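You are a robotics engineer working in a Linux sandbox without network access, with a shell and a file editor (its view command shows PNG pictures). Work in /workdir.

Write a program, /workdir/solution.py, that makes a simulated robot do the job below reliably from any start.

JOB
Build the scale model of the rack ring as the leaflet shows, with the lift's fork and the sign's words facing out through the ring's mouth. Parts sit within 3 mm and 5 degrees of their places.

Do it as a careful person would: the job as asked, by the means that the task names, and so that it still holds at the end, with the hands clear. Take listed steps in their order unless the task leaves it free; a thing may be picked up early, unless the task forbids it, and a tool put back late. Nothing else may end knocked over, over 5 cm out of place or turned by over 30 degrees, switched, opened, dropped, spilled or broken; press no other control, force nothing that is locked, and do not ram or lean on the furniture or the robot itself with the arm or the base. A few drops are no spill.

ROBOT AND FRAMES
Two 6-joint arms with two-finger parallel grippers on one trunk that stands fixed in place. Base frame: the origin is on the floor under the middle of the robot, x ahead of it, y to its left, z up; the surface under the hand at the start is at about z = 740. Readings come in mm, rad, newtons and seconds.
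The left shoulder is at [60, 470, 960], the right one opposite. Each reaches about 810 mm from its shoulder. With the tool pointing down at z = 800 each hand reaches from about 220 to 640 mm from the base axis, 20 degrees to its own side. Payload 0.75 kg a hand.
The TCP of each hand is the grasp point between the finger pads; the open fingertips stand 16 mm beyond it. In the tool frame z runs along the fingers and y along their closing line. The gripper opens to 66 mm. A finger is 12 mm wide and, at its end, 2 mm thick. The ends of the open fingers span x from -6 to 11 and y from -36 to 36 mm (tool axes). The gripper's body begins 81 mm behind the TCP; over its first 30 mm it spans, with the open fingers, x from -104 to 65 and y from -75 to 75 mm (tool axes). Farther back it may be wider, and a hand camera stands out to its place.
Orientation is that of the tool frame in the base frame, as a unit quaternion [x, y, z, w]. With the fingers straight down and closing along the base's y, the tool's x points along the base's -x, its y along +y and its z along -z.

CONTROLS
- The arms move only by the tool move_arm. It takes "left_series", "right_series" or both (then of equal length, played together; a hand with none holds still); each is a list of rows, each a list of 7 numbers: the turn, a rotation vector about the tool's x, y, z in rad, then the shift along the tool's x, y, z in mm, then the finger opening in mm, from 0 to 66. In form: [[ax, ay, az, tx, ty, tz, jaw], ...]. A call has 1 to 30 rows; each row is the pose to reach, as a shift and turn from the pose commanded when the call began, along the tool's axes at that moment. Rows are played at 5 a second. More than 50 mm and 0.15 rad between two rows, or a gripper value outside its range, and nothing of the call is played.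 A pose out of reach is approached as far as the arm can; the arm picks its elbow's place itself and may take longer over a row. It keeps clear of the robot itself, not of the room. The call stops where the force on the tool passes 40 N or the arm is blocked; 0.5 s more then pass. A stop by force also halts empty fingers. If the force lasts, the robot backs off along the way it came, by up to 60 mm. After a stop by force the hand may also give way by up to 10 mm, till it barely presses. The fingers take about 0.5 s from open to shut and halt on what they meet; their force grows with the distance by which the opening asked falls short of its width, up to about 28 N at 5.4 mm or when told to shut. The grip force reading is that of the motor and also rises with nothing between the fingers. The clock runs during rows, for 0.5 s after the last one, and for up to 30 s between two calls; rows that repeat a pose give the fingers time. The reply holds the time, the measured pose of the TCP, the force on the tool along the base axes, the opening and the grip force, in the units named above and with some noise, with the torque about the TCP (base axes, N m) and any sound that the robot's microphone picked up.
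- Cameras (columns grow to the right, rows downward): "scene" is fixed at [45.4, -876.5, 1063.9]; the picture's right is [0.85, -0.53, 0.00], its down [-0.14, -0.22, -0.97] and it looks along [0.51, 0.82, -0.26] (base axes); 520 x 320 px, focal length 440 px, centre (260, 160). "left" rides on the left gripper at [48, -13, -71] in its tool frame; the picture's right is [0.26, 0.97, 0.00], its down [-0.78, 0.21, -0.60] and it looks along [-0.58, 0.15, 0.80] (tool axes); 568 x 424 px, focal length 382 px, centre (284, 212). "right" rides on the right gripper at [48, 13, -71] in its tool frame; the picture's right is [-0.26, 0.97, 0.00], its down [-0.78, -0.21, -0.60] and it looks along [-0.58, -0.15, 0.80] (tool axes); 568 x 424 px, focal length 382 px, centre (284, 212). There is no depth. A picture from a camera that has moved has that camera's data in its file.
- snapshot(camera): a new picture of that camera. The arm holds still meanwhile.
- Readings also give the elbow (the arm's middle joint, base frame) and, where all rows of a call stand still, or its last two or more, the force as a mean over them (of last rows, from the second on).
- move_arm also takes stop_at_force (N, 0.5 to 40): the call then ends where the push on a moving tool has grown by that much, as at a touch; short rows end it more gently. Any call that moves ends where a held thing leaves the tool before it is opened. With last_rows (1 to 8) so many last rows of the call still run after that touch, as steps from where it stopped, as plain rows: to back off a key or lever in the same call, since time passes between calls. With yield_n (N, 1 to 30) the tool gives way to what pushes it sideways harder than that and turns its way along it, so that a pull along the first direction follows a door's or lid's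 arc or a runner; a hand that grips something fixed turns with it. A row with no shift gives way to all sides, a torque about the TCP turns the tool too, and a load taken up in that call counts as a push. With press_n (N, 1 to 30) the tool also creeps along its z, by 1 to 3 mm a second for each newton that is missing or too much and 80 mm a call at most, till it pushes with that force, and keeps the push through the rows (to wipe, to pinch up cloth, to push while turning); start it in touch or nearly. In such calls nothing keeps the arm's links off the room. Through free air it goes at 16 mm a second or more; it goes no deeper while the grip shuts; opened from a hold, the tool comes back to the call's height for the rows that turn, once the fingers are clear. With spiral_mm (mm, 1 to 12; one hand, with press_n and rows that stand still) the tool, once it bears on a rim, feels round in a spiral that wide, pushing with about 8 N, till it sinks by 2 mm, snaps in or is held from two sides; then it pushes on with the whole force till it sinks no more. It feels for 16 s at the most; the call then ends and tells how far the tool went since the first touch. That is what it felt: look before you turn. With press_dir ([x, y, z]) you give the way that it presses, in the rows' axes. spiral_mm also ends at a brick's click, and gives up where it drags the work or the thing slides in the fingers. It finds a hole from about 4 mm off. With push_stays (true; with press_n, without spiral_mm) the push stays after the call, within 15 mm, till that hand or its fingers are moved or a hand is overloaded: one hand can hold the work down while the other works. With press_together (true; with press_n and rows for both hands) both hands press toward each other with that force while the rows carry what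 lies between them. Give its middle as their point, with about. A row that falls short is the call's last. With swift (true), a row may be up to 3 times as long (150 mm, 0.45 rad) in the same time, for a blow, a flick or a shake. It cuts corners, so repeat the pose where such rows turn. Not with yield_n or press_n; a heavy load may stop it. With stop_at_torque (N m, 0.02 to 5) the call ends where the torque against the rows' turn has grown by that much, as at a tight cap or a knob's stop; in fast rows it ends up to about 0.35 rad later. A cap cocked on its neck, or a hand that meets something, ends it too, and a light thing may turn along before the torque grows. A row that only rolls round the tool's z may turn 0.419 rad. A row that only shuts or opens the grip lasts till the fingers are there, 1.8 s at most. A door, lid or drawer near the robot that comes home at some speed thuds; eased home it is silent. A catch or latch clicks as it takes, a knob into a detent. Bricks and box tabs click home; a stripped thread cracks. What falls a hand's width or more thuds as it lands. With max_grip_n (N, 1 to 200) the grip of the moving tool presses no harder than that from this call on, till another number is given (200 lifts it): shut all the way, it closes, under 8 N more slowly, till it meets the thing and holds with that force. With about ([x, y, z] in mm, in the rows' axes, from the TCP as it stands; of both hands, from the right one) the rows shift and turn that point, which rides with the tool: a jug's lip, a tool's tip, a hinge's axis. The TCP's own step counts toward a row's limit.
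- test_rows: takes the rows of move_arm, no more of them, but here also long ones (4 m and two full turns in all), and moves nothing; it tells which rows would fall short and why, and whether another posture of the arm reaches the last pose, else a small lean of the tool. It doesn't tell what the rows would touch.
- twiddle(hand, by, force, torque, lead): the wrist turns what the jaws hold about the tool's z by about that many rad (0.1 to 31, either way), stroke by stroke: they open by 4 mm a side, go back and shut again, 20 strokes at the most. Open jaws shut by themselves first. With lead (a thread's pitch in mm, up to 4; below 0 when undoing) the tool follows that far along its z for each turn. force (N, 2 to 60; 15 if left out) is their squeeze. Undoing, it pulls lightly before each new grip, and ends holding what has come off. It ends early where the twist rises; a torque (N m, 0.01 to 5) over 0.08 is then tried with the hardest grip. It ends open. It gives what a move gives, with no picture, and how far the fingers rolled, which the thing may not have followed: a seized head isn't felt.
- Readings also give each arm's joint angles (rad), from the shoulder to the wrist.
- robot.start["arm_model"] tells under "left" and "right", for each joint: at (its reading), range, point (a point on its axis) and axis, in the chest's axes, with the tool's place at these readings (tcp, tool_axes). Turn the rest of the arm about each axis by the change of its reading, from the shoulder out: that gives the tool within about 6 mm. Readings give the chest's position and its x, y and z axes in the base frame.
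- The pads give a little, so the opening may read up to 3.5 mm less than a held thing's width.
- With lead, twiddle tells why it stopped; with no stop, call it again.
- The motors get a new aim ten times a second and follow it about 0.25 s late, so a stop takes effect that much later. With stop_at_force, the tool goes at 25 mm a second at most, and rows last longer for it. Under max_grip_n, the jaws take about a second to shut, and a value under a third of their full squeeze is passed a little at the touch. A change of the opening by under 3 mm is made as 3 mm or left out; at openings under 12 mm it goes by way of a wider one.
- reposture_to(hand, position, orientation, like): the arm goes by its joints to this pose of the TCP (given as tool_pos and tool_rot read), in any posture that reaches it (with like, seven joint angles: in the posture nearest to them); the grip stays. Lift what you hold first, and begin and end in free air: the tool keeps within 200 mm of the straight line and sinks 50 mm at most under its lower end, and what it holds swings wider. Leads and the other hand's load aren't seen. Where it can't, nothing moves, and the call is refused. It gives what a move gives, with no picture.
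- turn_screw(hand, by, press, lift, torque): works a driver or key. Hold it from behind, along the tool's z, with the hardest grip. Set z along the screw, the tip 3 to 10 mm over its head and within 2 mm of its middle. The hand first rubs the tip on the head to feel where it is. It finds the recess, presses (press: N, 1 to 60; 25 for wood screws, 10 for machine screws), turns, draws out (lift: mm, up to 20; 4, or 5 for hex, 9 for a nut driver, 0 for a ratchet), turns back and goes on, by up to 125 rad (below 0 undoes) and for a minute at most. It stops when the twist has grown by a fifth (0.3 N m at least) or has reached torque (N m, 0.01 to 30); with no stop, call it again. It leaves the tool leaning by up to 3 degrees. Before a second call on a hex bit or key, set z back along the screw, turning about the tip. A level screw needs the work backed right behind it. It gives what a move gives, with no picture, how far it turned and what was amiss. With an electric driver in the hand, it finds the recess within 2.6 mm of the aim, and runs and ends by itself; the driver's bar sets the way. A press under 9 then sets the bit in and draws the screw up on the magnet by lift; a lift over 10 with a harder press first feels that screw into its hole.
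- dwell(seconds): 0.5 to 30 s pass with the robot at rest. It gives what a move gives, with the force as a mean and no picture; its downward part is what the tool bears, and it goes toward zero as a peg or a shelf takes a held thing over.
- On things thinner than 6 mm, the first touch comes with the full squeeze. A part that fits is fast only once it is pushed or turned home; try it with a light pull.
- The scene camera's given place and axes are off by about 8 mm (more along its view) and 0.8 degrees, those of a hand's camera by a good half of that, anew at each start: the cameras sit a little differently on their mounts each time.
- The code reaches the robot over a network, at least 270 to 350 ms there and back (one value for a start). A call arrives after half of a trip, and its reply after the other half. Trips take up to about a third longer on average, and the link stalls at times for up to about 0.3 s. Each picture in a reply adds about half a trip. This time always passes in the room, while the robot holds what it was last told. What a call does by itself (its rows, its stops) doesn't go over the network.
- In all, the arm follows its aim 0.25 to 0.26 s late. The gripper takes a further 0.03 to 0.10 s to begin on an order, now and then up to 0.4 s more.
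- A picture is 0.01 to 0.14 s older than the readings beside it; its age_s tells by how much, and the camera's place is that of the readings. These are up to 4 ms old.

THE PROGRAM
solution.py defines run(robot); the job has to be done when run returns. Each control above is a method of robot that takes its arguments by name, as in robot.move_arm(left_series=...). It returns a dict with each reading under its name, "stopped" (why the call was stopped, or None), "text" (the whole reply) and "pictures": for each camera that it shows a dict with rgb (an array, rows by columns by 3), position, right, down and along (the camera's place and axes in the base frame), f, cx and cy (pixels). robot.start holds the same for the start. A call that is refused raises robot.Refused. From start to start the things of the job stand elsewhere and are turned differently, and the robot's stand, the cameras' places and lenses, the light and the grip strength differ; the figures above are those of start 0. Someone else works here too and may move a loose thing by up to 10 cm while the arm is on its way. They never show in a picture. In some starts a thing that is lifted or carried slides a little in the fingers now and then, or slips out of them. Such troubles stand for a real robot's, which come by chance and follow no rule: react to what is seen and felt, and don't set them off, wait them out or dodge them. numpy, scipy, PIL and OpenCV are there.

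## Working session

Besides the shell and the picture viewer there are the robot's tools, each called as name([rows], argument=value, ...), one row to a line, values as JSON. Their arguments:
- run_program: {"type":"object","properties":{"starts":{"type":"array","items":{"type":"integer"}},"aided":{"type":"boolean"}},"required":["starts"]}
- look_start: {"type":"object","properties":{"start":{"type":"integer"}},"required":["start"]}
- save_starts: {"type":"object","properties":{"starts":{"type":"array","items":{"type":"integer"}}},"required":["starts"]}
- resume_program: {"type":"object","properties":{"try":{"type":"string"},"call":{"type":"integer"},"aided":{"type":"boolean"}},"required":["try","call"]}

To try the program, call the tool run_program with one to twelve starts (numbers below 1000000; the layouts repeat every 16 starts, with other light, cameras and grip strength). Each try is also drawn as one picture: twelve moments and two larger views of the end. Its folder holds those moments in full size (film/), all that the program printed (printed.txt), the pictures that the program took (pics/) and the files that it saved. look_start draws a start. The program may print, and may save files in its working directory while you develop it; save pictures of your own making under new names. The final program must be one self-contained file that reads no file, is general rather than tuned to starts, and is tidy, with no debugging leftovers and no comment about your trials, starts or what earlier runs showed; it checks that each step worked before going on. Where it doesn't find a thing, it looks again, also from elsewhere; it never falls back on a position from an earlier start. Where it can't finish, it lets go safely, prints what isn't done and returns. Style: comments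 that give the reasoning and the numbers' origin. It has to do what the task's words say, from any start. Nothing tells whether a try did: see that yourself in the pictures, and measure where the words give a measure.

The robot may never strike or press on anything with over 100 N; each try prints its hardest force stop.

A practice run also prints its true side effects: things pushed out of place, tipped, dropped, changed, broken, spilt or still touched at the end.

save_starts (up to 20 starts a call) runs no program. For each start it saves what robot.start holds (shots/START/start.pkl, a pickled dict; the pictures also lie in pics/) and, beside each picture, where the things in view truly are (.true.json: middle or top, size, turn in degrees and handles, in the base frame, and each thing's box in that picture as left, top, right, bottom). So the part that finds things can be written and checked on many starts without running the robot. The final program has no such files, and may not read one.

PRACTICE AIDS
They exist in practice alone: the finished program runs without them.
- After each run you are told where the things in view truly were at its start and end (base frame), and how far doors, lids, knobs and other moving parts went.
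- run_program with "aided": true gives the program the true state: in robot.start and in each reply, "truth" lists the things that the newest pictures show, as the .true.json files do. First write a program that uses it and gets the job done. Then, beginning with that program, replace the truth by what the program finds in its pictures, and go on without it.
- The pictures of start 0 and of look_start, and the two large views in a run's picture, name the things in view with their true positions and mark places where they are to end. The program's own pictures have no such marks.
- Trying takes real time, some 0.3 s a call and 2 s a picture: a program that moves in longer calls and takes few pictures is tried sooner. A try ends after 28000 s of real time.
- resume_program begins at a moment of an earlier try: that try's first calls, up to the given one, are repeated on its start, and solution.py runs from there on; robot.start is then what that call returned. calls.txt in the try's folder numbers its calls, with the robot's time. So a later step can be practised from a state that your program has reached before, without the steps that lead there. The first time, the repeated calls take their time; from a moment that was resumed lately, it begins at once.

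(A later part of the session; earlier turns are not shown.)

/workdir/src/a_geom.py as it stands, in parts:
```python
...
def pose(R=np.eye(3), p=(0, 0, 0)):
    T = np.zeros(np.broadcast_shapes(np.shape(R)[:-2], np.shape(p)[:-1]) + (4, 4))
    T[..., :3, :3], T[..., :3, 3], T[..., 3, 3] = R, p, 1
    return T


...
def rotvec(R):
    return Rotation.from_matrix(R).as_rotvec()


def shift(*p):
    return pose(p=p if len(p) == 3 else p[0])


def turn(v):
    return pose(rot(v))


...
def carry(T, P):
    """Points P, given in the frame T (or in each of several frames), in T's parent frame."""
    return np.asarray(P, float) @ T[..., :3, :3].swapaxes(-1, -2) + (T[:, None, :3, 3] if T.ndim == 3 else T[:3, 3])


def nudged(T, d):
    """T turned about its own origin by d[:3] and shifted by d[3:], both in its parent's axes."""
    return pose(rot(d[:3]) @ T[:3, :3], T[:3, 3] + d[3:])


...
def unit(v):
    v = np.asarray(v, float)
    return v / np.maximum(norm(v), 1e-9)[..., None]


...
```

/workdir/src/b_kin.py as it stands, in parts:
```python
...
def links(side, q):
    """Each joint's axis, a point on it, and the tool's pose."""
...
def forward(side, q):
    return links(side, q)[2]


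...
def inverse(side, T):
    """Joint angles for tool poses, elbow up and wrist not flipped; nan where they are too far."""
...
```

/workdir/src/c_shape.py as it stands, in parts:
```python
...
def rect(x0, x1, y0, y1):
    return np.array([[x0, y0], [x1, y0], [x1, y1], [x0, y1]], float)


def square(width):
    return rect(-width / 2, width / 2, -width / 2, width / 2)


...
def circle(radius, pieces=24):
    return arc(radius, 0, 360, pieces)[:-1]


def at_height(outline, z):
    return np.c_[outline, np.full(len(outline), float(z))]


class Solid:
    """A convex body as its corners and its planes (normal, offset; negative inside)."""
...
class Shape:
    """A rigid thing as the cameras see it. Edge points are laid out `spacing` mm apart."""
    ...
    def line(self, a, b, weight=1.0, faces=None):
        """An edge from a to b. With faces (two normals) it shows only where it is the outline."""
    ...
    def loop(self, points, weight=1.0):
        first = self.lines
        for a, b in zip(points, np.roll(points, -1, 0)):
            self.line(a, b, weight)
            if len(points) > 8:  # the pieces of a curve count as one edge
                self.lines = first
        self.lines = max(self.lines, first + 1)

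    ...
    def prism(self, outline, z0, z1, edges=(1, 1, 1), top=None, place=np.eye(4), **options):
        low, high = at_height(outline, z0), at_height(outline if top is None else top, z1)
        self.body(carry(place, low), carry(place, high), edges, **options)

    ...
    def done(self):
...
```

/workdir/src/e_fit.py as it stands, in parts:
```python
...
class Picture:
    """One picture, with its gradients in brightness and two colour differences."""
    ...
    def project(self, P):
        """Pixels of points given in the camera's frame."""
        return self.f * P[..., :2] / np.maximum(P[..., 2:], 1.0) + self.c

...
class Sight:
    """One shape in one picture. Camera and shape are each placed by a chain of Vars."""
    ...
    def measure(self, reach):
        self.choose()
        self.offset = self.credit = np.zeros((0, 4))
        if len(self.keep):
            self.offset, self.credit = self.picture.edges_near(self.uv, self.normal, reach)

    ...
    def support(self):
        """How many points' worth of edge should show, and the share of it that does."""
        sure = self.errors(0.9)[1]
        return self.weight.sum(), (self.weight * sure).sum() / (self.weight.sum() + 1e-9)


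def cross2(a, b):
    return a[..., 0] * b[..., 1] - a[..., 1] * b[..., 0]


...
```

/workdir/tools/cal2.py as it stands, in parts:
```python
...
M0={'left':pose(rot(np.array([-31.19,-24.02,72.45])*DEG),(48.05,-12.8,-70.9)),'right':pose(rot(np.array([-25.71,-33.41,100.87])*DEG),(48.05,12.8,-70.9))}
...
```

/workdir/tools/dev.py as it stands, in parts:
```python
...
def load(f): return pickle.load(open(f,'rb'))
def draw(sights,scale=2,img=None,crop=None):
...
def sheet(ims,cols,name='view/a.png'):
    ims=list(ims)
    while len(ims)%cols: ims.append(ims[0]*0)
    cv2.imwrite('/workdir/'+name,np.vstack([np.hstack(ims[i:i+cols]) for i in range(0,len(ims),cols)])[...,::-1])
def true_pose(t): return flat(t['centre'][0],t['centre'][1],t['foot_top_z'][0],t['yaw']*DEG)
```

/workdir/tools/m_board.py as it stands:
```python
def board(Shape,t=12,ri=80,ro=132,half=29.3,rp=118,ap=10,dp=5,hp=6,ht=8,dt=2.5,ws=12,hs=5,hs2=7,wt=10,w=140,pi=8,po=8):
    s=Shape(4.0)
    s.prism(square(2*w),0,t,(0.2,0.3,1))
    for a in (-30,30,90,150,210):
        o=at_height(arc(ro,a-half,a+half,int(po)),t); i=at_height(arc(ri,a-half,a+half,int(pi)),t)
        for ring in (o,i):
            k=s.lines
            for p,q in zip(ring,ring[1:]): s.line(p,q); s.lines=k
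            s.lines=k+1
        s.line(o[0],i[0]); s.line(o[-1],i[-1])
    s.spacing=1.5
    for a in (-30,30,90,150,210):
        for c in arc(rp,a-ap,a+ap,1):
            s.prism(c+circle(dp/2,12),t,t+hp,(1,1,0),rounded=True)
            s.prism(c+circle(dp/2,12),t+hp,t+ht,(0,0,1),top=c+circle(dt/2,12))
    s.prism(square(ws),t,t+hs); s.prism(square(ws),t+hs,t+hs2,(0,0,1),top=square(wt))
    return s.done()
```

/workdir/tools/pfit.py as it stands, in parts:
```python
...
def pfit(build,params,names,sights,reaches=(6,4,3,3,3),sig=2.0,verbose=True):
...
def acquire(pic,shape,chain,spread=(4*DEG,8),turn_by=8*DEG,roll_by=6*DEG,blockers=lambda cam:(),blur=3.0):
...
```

```bash
cd /workdir; cat >> src/b_kin.py <<'E'
def gravity(side, q):
    """The torque (N m) that the arm's own weight puts on each joint; masses as usual for such an arm."""
    axes, points, T = links(side, q)
    shoulder, elbow, wrist = points[1:4]
    weights = [(1, 7.8, 0.3 * shoulder + 0.7 * elbow), (2, 7.2, 0.4 * elbow + 0.6 * wrist),
               (4, 1.2, carry(T, [0, 0, -155])), (5, 5.9, carry(T, [-12, 0, -95]))]
    return sum((np.arange(6) <= last) * (np.cross(at - points, -Z * newtons) * axes).sum(1)
               for last, newtons, at in weights) / 1000


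E
cat > tools/cal3.py <<'E'
__name__='x'; exec(open('/workdir/tools/cal2.py').read())
u=np.r_[[1/DEG]*3,1,1,1]
for side in ('left','right'):
  cs=[c for c in cal if c['side']==side]
  for c in cs:
    c['qg']=inverse(side,c['given']@inv(M0[side])); c['g']=gravity(side,c['qg'])
    qc=inverse(side,pose(c['cmd'][1],c['cmd'][0])); c['e']=c['qr']-qc
  for flex,lash in ((0,0),(1,0),(1,1)):
    pri=np.r_[1e-4,1e-4,1e-4,5,5,5,[0.05]*5,1e-4,0.03,0.03,0.1,5,5,5,[1e-6+flex*0.01]*6,[1e-6+lash*0.1]*6]
    def res(x,raw=False):
        out=[]
        for c in cs:
            C=nudged(c['B'],x[:6])@inv(c['B'])@c['C']
            r=gap(C,forward(side,c['qg']+x[6:12]+x[18:24]*c['g']+x[24:30]*c['e'])@nudged(M0[side],x[12:18]))
            L=np.linalg.cholesky(np.linalg.inv(c['cov']+np.diag([5e-4**2]*3+[0.15**2]*3))).T
            out.append(r if raw else L@r)
        return np.array(out) if raw else np.r_[np.ravel(out),x/pri]
    s=least_squares(res,np.zeros(30),x_scale=pri,loss='soft_l1'); x=s.x; r=res(x,True)
    print(side,flex,lash,round(s.cost,1),np.median(np.abs(r),0)*u*1.48,'B',x[3:6],'d',x[6:12]/DEG,'M',x[12:18]*u,'flex',x[18:24]*1000,'lash',x[24:])
    if flex and not lash: pickle.dump(nudged(M0[side],x[12:18]),open(f'data/mount6_{side}.pkl','wb'))
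  if side=='left':
    for c,rr in zip(cs,r): print(c['tag'],rr*u,np.sqrt(np.diag(c['cov']))*u,c['e']*1000,c['g'][1:5])
E
python tools/cal3.py
```

```text
left 0 0 42.7 [0.07 0.06 0.02 0.21 0.42 0.22] B [-8.32 -2.83 -0.51] d [-0.04  0.03 -0.18  0.99  1.71  0.  ] M [-0.14  0.58  0.72  1.84 -1.31 -4.23] flex [-0.  0. -0. -0. -0. -0.] lash [ 0.  0. -0. -0. -0.  0.]
left 1 0 35.2 [0.05 0.04 0.02 0.21 0.35 0.18] B [-8.4  -2.65  0.25] d [-0.04 -0.04 -0.04  0.98  1.75  0.  ] M [-0.15  0.55  0.72  2.   -1.3  -4.62] flex [ 0.    0.09 -0.75 -2.04 -2.49 -3.84] lash [ 0.  0. -0. -0.  0. -0.]
left 1 1 33.4 [0.05 0.05 0.02 0.19 0.31 0.2 ] B [-8.47 -2.66  0.27] d [-0.03 -0.06 -0.08  0.98  1.75  0.  ] M [-0.14  0.55  0.71  2.03 -1.31 -4.68] flex [ 0.    0.14 -0.46 -1.19 -2.52 -3.7 ] lash [ 0.   -0.   -0.02 -0.04 -0.01 -0.01]
cal_168_51 [-0.02  0.02 -0.02  0.14  0.46  0.43] [0.08 0.05 0.07 0.19 0.58 0.33] [ 2.15 10.2   1.46  4.8   2.31  6.2 ] [ 6.13  2.27  0.4  -0.43]
cal_130_46 [ 0.02 -0.   -0.04 -0.09  0.43  0.14] [0.06 0.08 0.05 0.33 0.3  0.53] [ 4.16 22.7   0.15 -4.85  8.77 -3.69] [ 4.8   3.26 -0.04  0.21]
cal_112_38 [ 0.07  0.01 -0.01  0.04 -0.02 -0.08] [0.06 0.08 0.11 0.58 0.38 0.26] [-1.19  6.64 17.05 -3.25 -0.59  5.95] [6.27 2.78 0.07 0.17]
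cal_81_86 [-0.06  0.05  0.    0.1   0.48 -0.11] [0.15 0.21 0.05 1.   0.78 0.22] [-0.79 34.89 13.87 -1.82  0.99  7.45] [6.44 3.32 0.16 0.15]
cal_161_64 [ 0.01 -0.03  0.02 -0.72  0.12  0.05] [0.12 0.11 0.07 0.73 0.94 0.66] [ 3.65 26.18  6.51 -5.54 -3.38 -8.46] [ 5.41  3.51 -0.1   0.19]
cal_68_65 [-0.08  0.03  0.04  0.38  0.62 -0.45] [0.09 0.15 0.05 0.94 0.54 0.35] [ -2.15   9.1   25.41  -5.4   -2.56 -15.9 ] [ 7.39  3.35 -0.47 -0.08]
cal_169_57 [ 0.04  0.03 -0.01  0.24 -0.26  0.2 ] [0.12 0.1  0.11 0.48 0.72 0.33] [-8.95 29.63  2.3   5.38 -3.64  6.67] [ 6.75  2.8   0.35 -0.32]
cal_149_75 [ 0.04 -0.06  0.01 -0.26 -0.37 -0.19] [0.15 0.13 0.08 0.61 0.68 0.23] [  2.59   8.59  23.44  -2.03  -2.94 -10.6 ] [ 8.71  3.44 -0.24  0.06]
cal_61_66 [-0.09  0.14  0.02  0.88  0.06 -0.59] [0.09 0.1  0.04 0.55 0.52 0.31] [ 3.74 34.37 -0.4  -6.66  4.71  1.69] [ 7.28  3.52 -0.23  0.19]
cal_88_65 [-0.06  0.07  0.02  0.29  0.37 -0.05] [0.12 0.19 0.08 1.16 0.69 0.45] [ -4.15   2.34  34.32   5.93 -14.4    6.02] [8.67 3.38 0.03 0.03]
cal_176_52 [ 0.02  0.06 -0.03  0.12  0.18  0.55] [0.08 0.06 0.07 0.2  0.65 0.4 ] [-5.45 30.31  0.9   3.86 -6.28 -1.84] [ 6.46  2.34  0.42 -0.42]
cal_179_77 [ 0.09 -0.05  0.01 -0.5  -0.51 -0.07] [0.16 0.17 0.07 1.04 1.09 0.41] [ 5.13 34.73  9.56  0.93  9.24 -7.22] [6.75 3.65 0.1  0.32]
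cal_94_52 [ 0.01 -0.03  0.02 -0.07 -0.42  0.02] [0.1  0.07 0.08 0.45 0.21 0.42] [ 5.38 12.84  8.43 -4.77  7.01  9.83] [ 7.98  3.24 -0.1   0.09]
cal_154_66 [-0.04 -0.   -0.02  0.13  0.09  0.16] [0.09 0.09 0.04 0.33 0.47 0.28] [-6.99  8.71 25.31  6.22 -9.69 -4.98] [ 8.5   3.35  0.11 -0.07]
cal_104_59 [-0.   -0.08  0.02 -0.19 -0.03 -0.13] [0.17 0.1  0.08 0.57 0.6  0.59] [ 0.54 16.75  2.53 -7.87  7.3  -0.22] [ 9.11  3.38 -0.36 -0.04]
cal_109_52 [ 0.02 -0.02  0.04 -0.09  0.3   0.09] [0.07 0.1  0.05 0.58 0.23 0.42] [-2.01 24.45  5.77 -2.03 -0.04 14.66] [5.16 3.2  0.1  0.2 ]
cal_86_43 [-0.   -0.01  0.03 -0.23 -0.18  0.05] [0.06 0.1  0.07 0.37 0.13 0.28] [  8.61   8.33   4.84 -12.33  -1.25  11.42] [ 5.78  2.87 -0.09  0.28]
cal_150_57 [ 0.02 -0.03  0.   -0.11 -0.13 -0.14] [0.1  0.09 0.07 0.26 0.4  0.41] [-3.91  9.78 17.42 -4.95 -3.03 -1.35] [ 7.88  3.25 -0.09  0.15]
cal_77_57 [-0.03 -0.01  0.03  0.02  0.28 -0.04] [0.09 0.12 0.06 0.82 0.38 0.54] [  0.7    2.89  33.4   -7.22 -14.12  -1.26] [ 7.83  3.16 -0.34 -0.22]
cal_79_86 [-0.   -0.02  0.   -0.17  0.07 -0.04] [0.1  0.17 0.07 0.83 0.49 0.17] [-8.05 37.41  0.3  -3.54 -0.67 -9.02] [ 7.08  3.2  -0.28 -0.  ]
cal_76_71 [ 0.01  0.04  0.01 -0.09 -0.2   0.07] [0.19 0.09 0.08 0.46 0.75 0.44] [-1.17  9.17 20.8   2.68 -2.26 11.75] [8.25 3.34 0.12 0.04]
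cal_100_50 [-0.03 -0.04  0.05  0.05  0.22  0.02] [0.09 0.14 0.07 0.99 0.41 0.66] [  6.5   31.34  -7.7  -11.04   1.21  -4.24] [ 5.09  2.59 -0.44 -0.34]
cal_64_68 [ 0.14 -0.03 -0.01 -0.12 -0.13  0.23] [0.21 0.17 0.05 0.32 0.48 0.7 ] [ 2.83 11.5  -4.5   0.22  7.07  7.76] [ 8.76  3.04 -0.18 -0.26]
cal_83_68 [-0.12 -0.05  0.05 -0.29 -0.15 -0.24] [0.23 0.23 0.35 1.65 0.66 0.97] [ -2.99  16.59 -10.45   0.84  10.55   1.56] [7.31 2.87 0.08 0.2 ]
cal_101_69 [ 0.05 -0.04  0.   -0.07 -0.04  0.07] [0.11 0.15 0.06 0.45 0.22 0.42] [ 5.93  6.36  9.08 -1.58 -4.53 -1.58] [ 8.05  2.95 -0.15 -0.14]
cal_147_69 [-0.02  0.    0.02  0.07 -0.26 -0.37] [0.18 0.11 0.08 0.29 0.51 0.2 ] [-3.18 10.54 13.88 -3.41  4.57 -7.86] [ 8.63  3.23 -0.15  0.01]
cal_87_69 [ 0.19  0.06 -0.06  0.27 -0.38  0.35] [0.15 0.09 0.05 0.32 0.25 0.33] [ 3.83 37.15 -4.12  0.51  4.98 10.66] [ 7.31  2.79  0.06 -0.01]
cal_115_65 [-0.07  0.07 -0.01  0.12  0.05 -0.35] [0.08 0.08 0.03 0.2  0.19 0.19] [ -8.34  17.33   2.82  16.74  -2.22 -22.13] [ 7.21  2.67  0.18 -0.06]
right 0 0 90.0 [0.05 0.06 0.07 0.26 0.66 0.17] B [ 3.4  -5.09  0.54] d [ 0.99  0.15 -0.15 -4.22 -0.22 -0.  ] M [ 0.2  -0.03 -2.4   0.52  1.18 -1.45] flex [ 0. -0. -0.  0.  0. -0.] lash [ 0.  0.  0. -0. -0.  0.]
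right 1 0 82.7 [0.03 0.04 0.06 0.3  0.54 0.21] B [ 3.5  -5.05  0.39] d [ 0.98  0.15 -0.1  -4.21 -0.2  -0.  ] M [ 0.21 -0.03 -2.4   0.48  1.17 -1.2 ] flex [ 0.   -0.   -0.42  2.72  1.8  -7.63] lash [ 0. -0.  0. -0. -0.  0.]
right 1 1 75.1 [0.04 0.05 0.06 0.25 0.45 0.14] B [ 3.35 -5.33  0.45] d [ 1.    0.15 -0.06 -4.19 -0.19 -0.  ] M [ 0.22 -0.05 -2.42  0.57  1.2  -1.39] flex [-0.   -0.01 -0.58  2.98  0.94 -7.78] lash [ 0.01  0.    0.    0.   -0.    0.  ]
```

```bash
cd /workdir; cat > tools/fit_finger.py <<'E'
exec(open('/workdir/tools/dev.py').read()); exec(open('/workdir/tools/pfit.py').read())
def finger(Shape,zt=16,xa=-4,xb=6,y0=0,th=2,xA=-22,xB=24,yi=3,yi2=3,yo=20,zb=-30):
    s=Shape(1.5)
    tip=np.array([[xa,y0,zt],[xb,y0,zt],[xb,y0+th,zt],[xa,y0+th,zt]])
    base=np.array([[xA,yi2,zb],[xB,yi,zb],[xB,yo,zb],[xA,yo,zb]])
    s.solids.append(Solid(np.r_[tip,base]))
    s.line(tip[0],tip[1]); s.line(tip[1],tip[2]); s.line(tip[0],base[0]); s.line(tip[1],base[1],0.5); s.line(tip[2],base[2])
    return s.done()
M=load('data/mount6_left.pkl')
roll=Var(np.eye(4),[1e-5,1e-5,0.1,1e-3,1e-3,1e-3]); mount=Var(M,(0.03*DEG,0.15))
S=[]
for j in (66,55,45,35,25):
    d=load(glob.glob(f'runs/006_start6/v_l*_jaw{j}.pkl')[0]); p=Picture(d)
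    for sg in (1,-1):
        if j<45 and sg==-1: continue
        S.append(Sight(p,[roll,mount],None,[Var(np.diag([1.,sg,1,1])@shift(0,j/2,0))]))
# first guess from hand-read corners
from scipy.optimize import least_squares
obs={('tb',66,-1):(165,109),('ta',66,-1):(163,146),('tb',66,1):(412,170),('ta',66,1):(397,200),('tb',25,-1):(249,128),('tb',25,1):(341,153),('ta',25,1):(329,183),('tb',8,-1):(281,136),('tb',8,1):(310,145),('ta',8,1):(300,175)}
def res(x):
    C=turn(Z*x[0])@M; out=[]
    for (k,j,sg),uv in obs.items():
        P=np.array([x[1] if k=='tb' else x[2],sg*(j/2+x[3]),x[4] if k=='tb' else x[5]]); out+=list(S[0].picture.project(carry(inv(C),P))-uv)
    return out
s=least_squares(res,[0,6,-6,0,16,16]); print(s.x[0]/DEG,s.x[1:],np.round(s.fun,1))
roll.T=turn(Z*s.x[0])
P=dict(zt=s.x[4],xa=s.x[2],xb=s.x[1],y0=s.x[3],th=1.5,xA=-20,xB=22,yi=5,yi2=5,yo=20)
def res(x):
    Q=dict(P,xA=x[0],xB=x[1],yi=x[2],yi2=x[2],yo=x[3]); out=[]; C=roll.T@M
    for (k,j,sg),uv in {(2,66,-1):(0,124),(1,66,-1):(12,184),(0,66,-1):(20,424),(2,66,1):(568,253),(1,66,1):(568,291),(0,66,1):(443,424),(2,25,1):(568,291),(0,25,1):(351,424),(0,25,-1):(136,424),(2,25,-1):(40,181)}.items():
        a=[(Q['xa'],Q['y0']),(Q['xb'],Q['y0']),(Q['xb'],Q['y0']+Q['th'])][k]; b=[(x[0],x[2]),(x[1],x[2]),(x[1],x[3])][k]
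        A,B=S[0].picture.project(carry(inv(C),[[a[0],sg*(j/2+a[1]),Q['zt']],[b[0],sg*(j/2+b[1]),-30]]))
        out.append(cross2(unit(B-A),uv-A))
    return out
s=least_squares(res,[-20,22,5,20]); print(s.x,np.round(s.fun,1)); P.update(xA=s.x[0],xB=s.x[1],yi=s.x[2],yi2=s.x[2],yo=s.x[3])
Q=pfit(finger,P,list(P),S,reaches=(6,4,3,3))
print(rotvec(roll.T[:3,:3])/DEG,gap(mount.T,M))
for s in S: s.shape=finger(Shape,**Q)
sheet([draw(S[:2],1.6),draw(S[4:6],1.6)],2)
E
python tools/fit_finger.py
```

```text
-1.013603603694777 [ 8.49 -1.49  0.1  15.38 15.21] [ 1.9  0.1  0.4 -1.   0.3 -0.5 -0.2 -1.  -0.5  1.2  0.7 -0.9  0.4  0.4 -0.2  1.1  1.1 -0.4  0.2  1.7]
[-21.98  16.54   6.65  24.2 ] [ 0.8 -2.9 -4.3 -2.9 -0.9 -3.2 -3.4  1.5  5.9 -3. ]
zt=14.85(0.22), xa=-1.17(0.19), xb=8.84(0.17), y0=-0.05(0.04), th=1.63(0.10), xA=-16.99(0.22), xB=17.32(0.17), yi=4.96(0.09), yi2=4.35(0.07), yo=22.98(0.20)
[ 0.    0.   -0.84] [-0.   -0.   -0.   -0.04  0.25  0.02]
```

View /workdir/view/a.png

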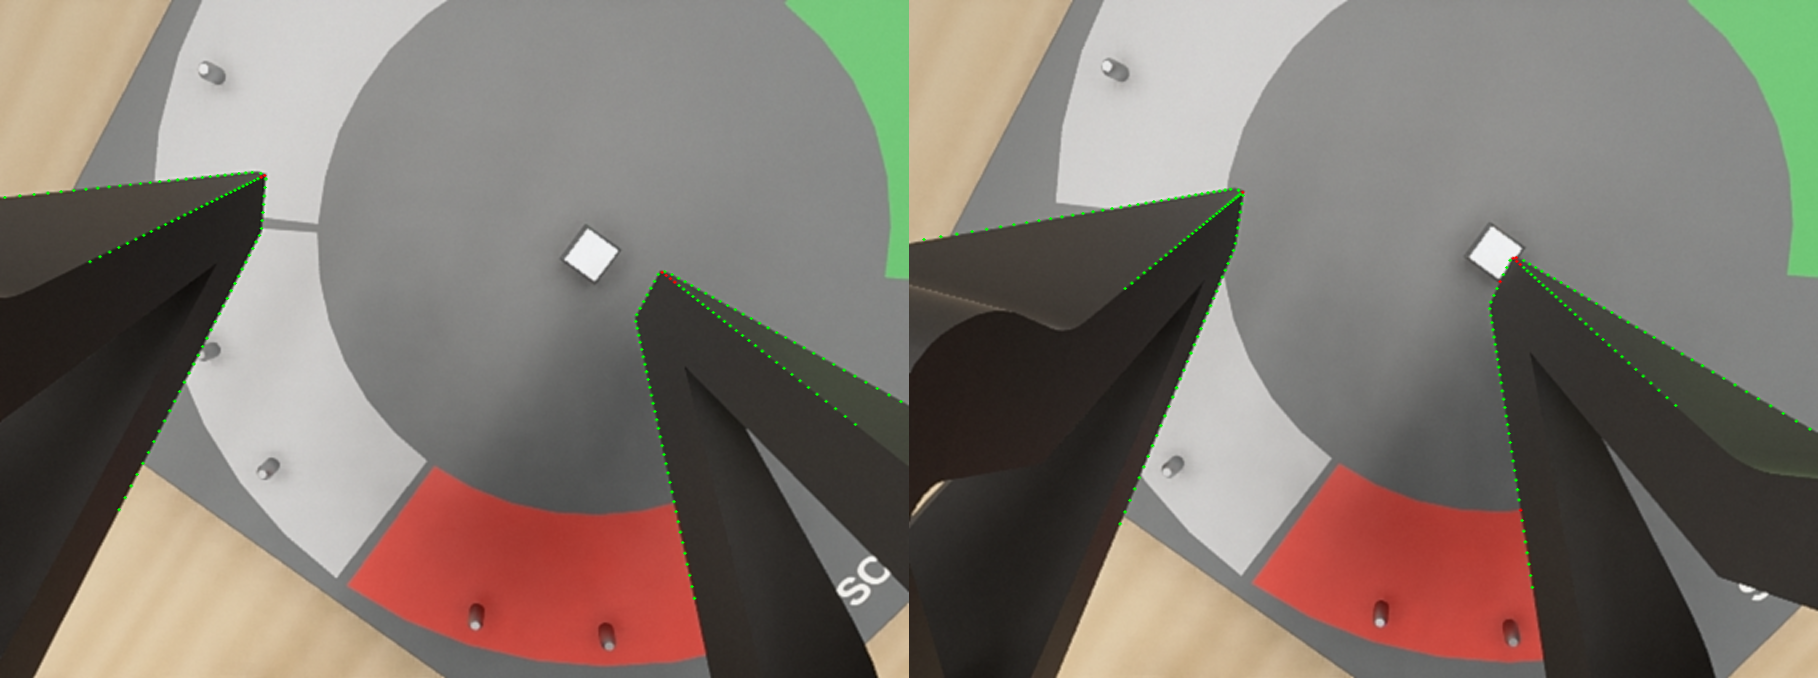

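```bash
cd /workdir; cat > tools/m_small.py <<'E'
def pedestal(Shape,rf=21,tf=3,rb=15,H=26,ws=12.6,ds=14):
    s=Shape(1.2)
    s.prism(circle(rf),0,tf,(0.5,0,1)); s.prism(circle(rb),tf,H,(0.5,1,1),rounded=True)
    s.loop(at_height(square(ws),H)); return s.done()
def bin_(Shape,w=20,l=30,wb=18,lb=28,H=16,wi=17,li=27):
    s=Shape(1.2)
    s.prism(rect(-wb/2,wb/2,-lb/2,lb/2),0,H,top=rect(-w/2,w/2,-l/2,l/2),rounded=True); s.loop(at_height(rect(-wi/2,wi/2,-li/2,li/2),H),0.5); return s.done()
def fork(Shape,ys=21.5,ws=21,H=18,wh=12.6,w=26,tb=3,y1=11,t0=-32,t1=4,ht=7,wall=2.2):
    s=Shape(1.2)
    s.prism(square(ws)+[0,ys],0,H); s.loop(at_height(square(wh)+[0,ys],H))
    s.prism(rect(-w/2,w/2,t1,y1),0,tb,(0.5,0,1)); s.prism(rect(-w/2,w/2,t0,t1),0,ht)
    s.loop(at_height(rect(-w/2+wall,w/2-wall,t0+wall,t1-wall),ht)); return s.done()
def beam(Shape,L=151,w=22,H=9,xh=67.5,dh=5,ls=82,wsl=4):
    s=Shape(2.0)
    s.prism(rect(-L/2,L/2,-w/2,w/2),0,H); s.loop(at_height(rect(-ls/2,ls/2,-wsl/2,wsl/2),H))
    s.spacing=1
    for x in (-xh,xh): s.loop(at_height(circle(dh/2,12)+[x,0],H))
    return s.done()
def holder(Shape,w=12,H=88,hc=3,wt=8,wc=18,c0=34,c1=37,px=48,py0=-20,py1=74,tp=4,wb=21,hb=12,ys=62,lr=32,wr=11,hr=7,ls=80,ts=3,hs=32,st=4):
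    s=Shape(1.5)
    s.prism(square(w),hb,c0,(0,1,0)); s.prism(square(wc),c0,c1); s.prism(square(w),c1,H-hc,(0.5,1,1)); s.prism(square(w),H-hc,H,(0,0.5,1),top=square(wt))
    s.prism(square(wb),0,hb); s.prism(rect(-lr,lr,ys-wr/2,ys+wr/2),0,hr)
    s.prism(rect(-ls/2,ls/2,ys-ts/2,ys+ts/2),0,hs); s.line([-ls/2,ys-ts/2-.01,hs-st],[ls/2,ys-ts/2-.01,hs-st])
    s.spacing=3
    s.prism(rect(-px,px,py0,py1),-tp,0)
    return s.done()
E
cat > tools/fit_small.py <<'E'
exec(open('/workdir/tools/dev.py').read()); exec(open('/workdir/tools/pfit.py').read()); exec(open('/workdir/tools/m_small.py').read())
import inspect
def defaults(f): return {k:v.default for k,v in inspect.signature(f).parameters.items() if k!='Shape'}
jobs={'pedestal':(pedestal,'model pedestal',['pedestal']),'bin':(bin_,'model bin',['bin']),'fork':(fork,'model lift fork',['fork']),'beam':(beam,'model tie beam',['beam']),'holder':(holder,'model lift mast',['mast','sign'])}
tr={}
for f in sorted(glob.glob('runs/004_start9/v_r*.pkl')):
    for t in load(f)['truth']: tr.setdefault(t['name'],t)
D={}; ims=[]
for k,(b,name,tags) in jobs.items():
    T=true_pose(tr[name]); S=[]
    for f in sorted(glob.glob('runs/004_start9/v_r*.pkl')):
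        d=load(f)
        if d['tag'].split('_')[0] not in tags: continue
        s=acquire(Picture(d),b(Shape),[Var(T)],spread=(2*DEG,5),turn_by=7*DEG,blur=2.0); S.append(s); print(f[-24:],np.round(s.q,2),gap(s.camera[0].T,s.picture.given)*np.r_[[1/DEG]*3,1,1,1])
    D[k]=[(s.picture,s.camera[0].T,T) for s in S]
    ims+=[draw([s],1.2 if k in('beam','holder') else 2.2,crop=380) for s in S[:5]]
pickle.dump(D,open('data/small.pkl','wb')); sheet(ims,6)
E
python tools/fit_small.py
```

```text
r006_pedestal_200_88.pkl [185.06   0.84] [-0.83  2.35 -2.08  4.87 -0.66 -1.77]
r007_pedestal_180_55.pkl [187.86   0.86] [ 1.03  1.63 -2.23  5.28 -1.75 -4.43]
r008_pedestal_270_55.pkl [185.05   0.83] [ 0.6   2.21 -2.69  1.58  0.36 -6.08]
_r009_pedestal_90_55.pkl [174.36   0.84] [-0.71 -1.29 -2.96  4.36 -8.11 -4.7 ]
v_r010_pedestal_0_60.pkl [173.74   0.81] [-1.1   1.15 -2.8  -1.44 -2.97 -5.52]
r011_pedestal_225_30.pkl [178.98   0.83] [ 2.75  2.   -2.26  9.96  7.41 -0.31]
r012_pedestal_135_30.pkl [177.6    0.85] [-0.16 -1.27 -3.38  9.98 -7.63 -1.8 ]
r013_pedestal_300_30.pkl [166.72   0.83] [ 0.88  2.83 -1.22  0.31  7.67 -2.04]
t9/v_r014_bin_200_88.pkl [105.95   0.79] [ 0.22  0.75 -2.38 -0.47  0.18 -4.48]
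t9/v_r015_bin_180_55.pkl [144.51   0.8 ] [-1.1   2.04 -3.53  7.56 -0.62  0.48]
t9/v_r016_bin_270_55.pkl [139.02   0.77] [-2.    0.92 -3.75 -1.25  3.04  0.53]
rt9/v_r017_bin_90_55.pkl [120.06   0.81] [  1.26   0.78  -4.36   9.26 -10.21  -0.26]
art9/v_r018_bin_0_60.pkl [127.32   0.71] [ 0.4  -1.25 -3.6  -4.8  -6.73  0.32]
9/v_r019_fork_180_55.pkl [315.19   0.77] [-2.44  1.9  -5.67  8.06  7.48 -1.41]
t9/v_r020_fork_90_55.pkl [338.46   0.73] [-0.41  0.97 -4.36  4.27 -7.13 -7.78]
9/v_r035_beam_200_88.pkl [286.09   0.66] [-0.35 -2.21 -3.98  4.98 -1.1  -1.26]
9/v_r036_beam_180_55.pkl [323.68   0.84] [ 1.08  0.65 -3.85  5.41 -6.97  0.1 ]
9/v_r037_beam_270_55.pkl [197.14   0.86] [-2.52 -1.99 -3.71 -7.63  9.86  0.98]
t9/v_r038_beam_90_55.pkl [296.01   0.87] [  1.19   0.47  -4.36   7.95 -11.54  -2.16]
rt9/v_r039_beam_0_60.pkl [365.4    0.66] [-1.06  0.75 -4.07 -3.52 -1.8  -5.63]
9/v_r040_beam_225_30.pkl [287.17   0.7 ] [ 3.56  1.69 -2.71  4.17 -6.22 -0.86]
9/v_r041_beam_135_30.pkl [354.87   0.72] [ 0.51 -1.05 -3.8  10.85 -7.31 -0.3 ]
9/v_r042_beam_300_30.pkl [310.32   0.81] [-0.29  1.65 -3.46 -4.51 -0.64  2.13]
9/v_r021_mast_200_88.pkl [398.32   0.64] [  1.08   0.62  -2.94  -0.3   -2.78 -16.24]
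9/v_r022_mast_180_55.pkl [460.55   0.56] [ 1.05  2.34 -2.65  6.19 -0.81 -4.37]
9/v_r023_mast_270_55.pkl [487.65   0.63] [ 2.07  2.27 -0.83  4.36  3.94 -3.18]
t9/v_r024_mast_90_55.pkl [487.45   0.6 ] [ 0.02  0.49 -3.73  3.25 -9.33 -5.54]
rt9/v_r025_mast_0_60.pkl [378.54   0.49] [-0.41  2.01 -3.82 -3.84 -4.59 -7.22]
9/v_r026_mast_225_30.pkl [547.05   0.64] [ 2.95  2.27  0.27 11.65  0.03  0.02]
9/v_r027_mast_135_30.pkl [573.32   0.64] [ 2.34 -2.76 -2.9   9.09 -6.19 -0.84]
9/v_r028_mast_300_30.pkl [445.88   0.67] [-1.05  2.34 -2.43 -4.33  5.37  0.12]
9/v_r029_sign_200_88.pkl [544.24   0.62] [-0.28 -1.68 -3.99 -1.6  -3.16 -6.97]
9/v_r030_sign_180_55.pkl [390.61   0.65] [-0.08 -0.8  -3.65  2.85 -0.76 -5.64]
9/v_r031_sign_270_55.pkl [696.3    0.47] [-0.67  0.2  -3.6  -3.49  5.47  0.2 ]
t9/v_r032_sign_90_55.pkl [557.56   0.53] [ 2.18 -2.52 -3.69  3.14 -9.19  3.21]
rt9/v_r033_sign_0_60.pkl [557.1    0.63] [-0.68  1.23 -3.44 -5.04 -3.39 -9.37]
9/v_r034_sign_225_30.pkl [638.48   0.4 ] [ 0.82 -4.06 -4.8   2.37  6.27 -2.52]
```

View /workdir/view/a.png

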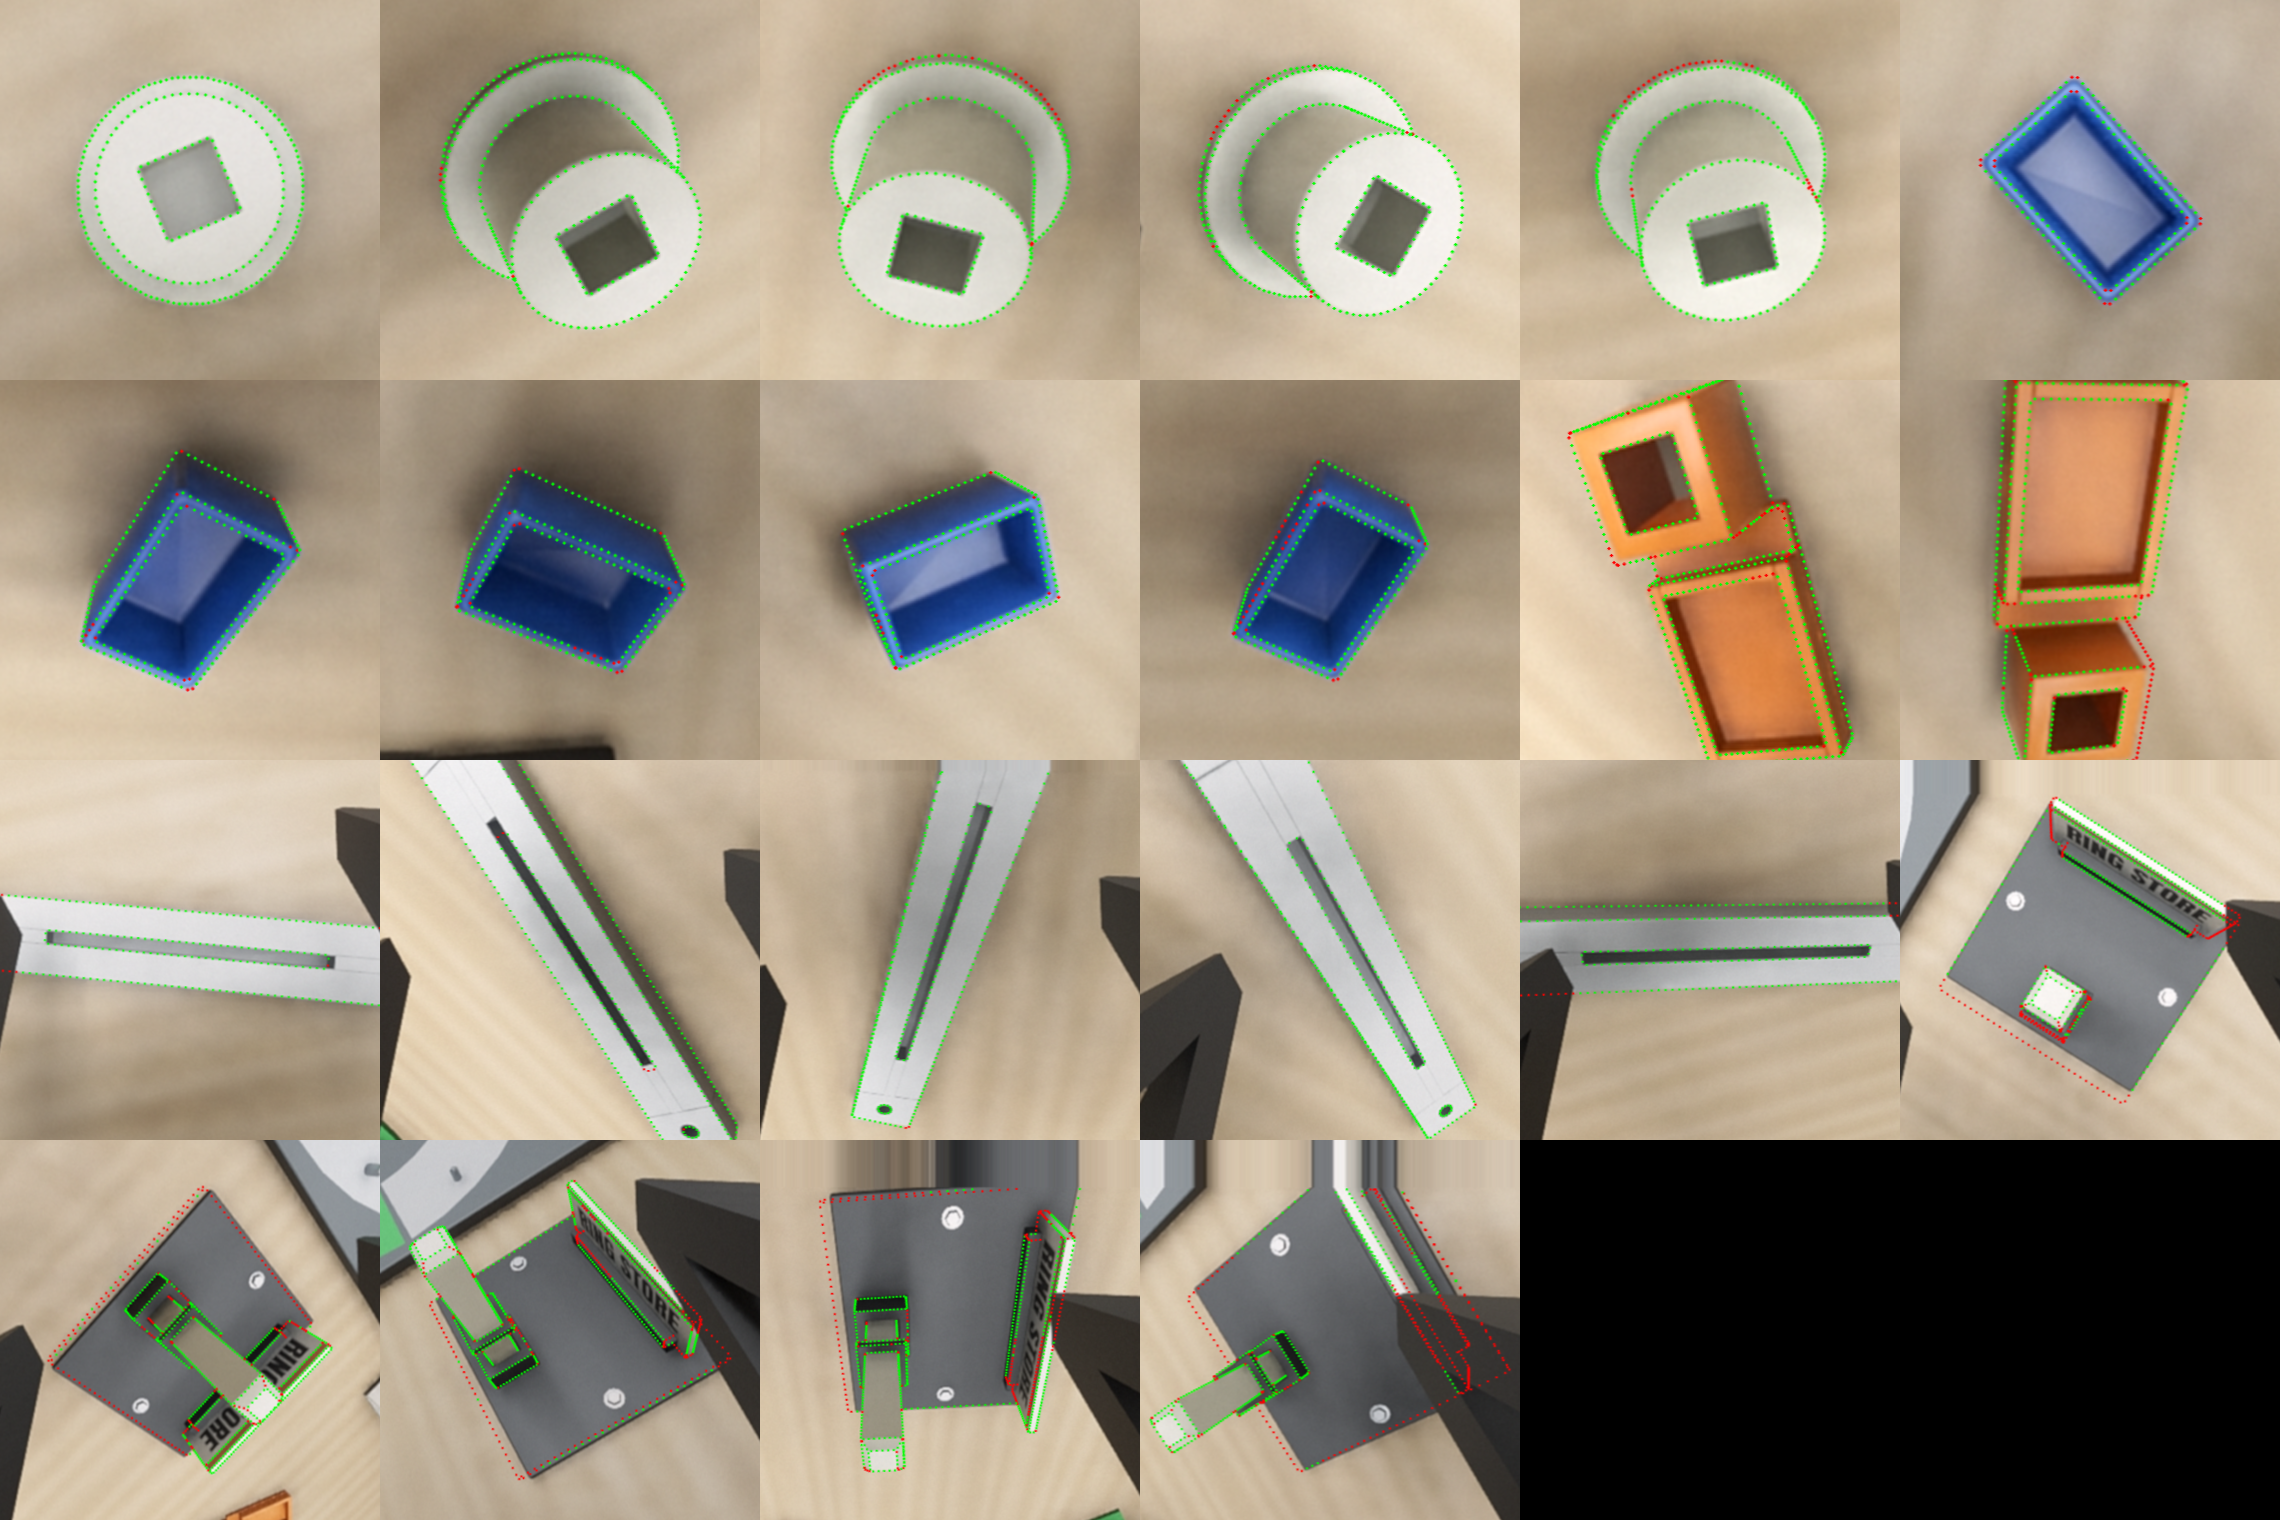

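```bash
cd /workdir; cat > tools/fit_small2.py <<'E'
exec(open('/workdir/tools/dev.py').read()); exec(open('/workdir/tools/pfit.py').read()); exec(open('/workdir/tools/m_small.py').read())
import inspect
def defaults(f): return {k:v.default for k,v in inspect.signature(f).parameters.items() if k!='Shape'}
D=load('data/small.pkl'); ims=[]
for k,b,fixed,over in (('pedestal',pedestal,['rf','ds'],{}),('bin',bin_,['l'],{}),('fork',fork,['t0','w','H'],dict(ws=20,ys=22)),('beam',beam,['L'],{}),('holder',holder,['H','ls','tp'],dict(px=46,py0=-16,py1=71,tp=3.5))):
    P=defaults(b); P.update(over); S=[Sight(p,[Var(C,(2*DEG,5))],None,[Var(T)]) for p,C,T in D[k]]
    thin=['tf','tb','c1','ts','st','hc','wi','li','wall','wsl','dh','wr','hr']
    Q=pfit(b,P,[n for n in P if n not in fixed+thin],S,reaches=(8,6,4,3),verbose=False)
    print(k); Q=pfit(b,Q,[n for n in P if n not in fixed],S,reaches=(3,2,2,2))
    for s in S: s.shape=b(Shape,**Q); s.measure(3)
    print(np.round([s.support()[1] for s in S],2))
    if k in('fork','holder'): ims+=[draw([s],2.2 if k=='holder' else 2.8,crop=650) for s in (S if k=='fork' else [S[1],S[5],S[6],S[12]])]
sheet(ims,3)
E
python tools/fit_small2.py
```

```text
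pedestal
tf=2.81(0.05), rb=14.88(0.02), H=26.20(0.07), ws=12.24(0.03)
[0.85 0.86 0.83 0.84 0.82 0.85 0.85 0.83]
bin
w=19.90(0.05), wb=16.85(0.14), lb=27.20(0.14), H=16.67(0.15), wi=16.82(0.05), li=26.92(0.06)
[0.8  0.8  0.78 0.82 0.73]
fork
ys=22.18(0.09), ws=19.78(0.05), wh=12.51(0.05), tb=2.67(0.10), y1=12.07(0.11), t1=3.97(0.06), ht=7.56(0.07), wall=2.24(0.02)
[0.83 0.82]
beam
w=22.09(0.04), H=8.69(0.05), xh=67.53(0.05), dh=5.55(0.06), ls=81.72(0.12), wsl=3.74(0.03)
[0.65 0.84 0.86 0.87 0.67 0.75 0.74 0.8 ]
holder
w=12.20(0.01), hc=3.02(0.03), wt=8.16(0.03), wc=18.06(0.03), c0=34.52(0.04), c1=37.76(0.03), px=49.80(0.02), py0=-16.76(0.02), py1=72.95(0.04), wb=21.72(0.03), hb=13.54(0.04), ys=62.14(0.03), lr=34.70(0.03), wr=13.51(0.03), hr=7.19(0.04), ts=3.19(0.02), hs=31.54(0.03), st=3.98(0.04)
[0.76 0.8  0.76 0.73 0.58 0.75 0.74 0.73 0.82 0.73 0.53 0.52 0.81 0.46]
```

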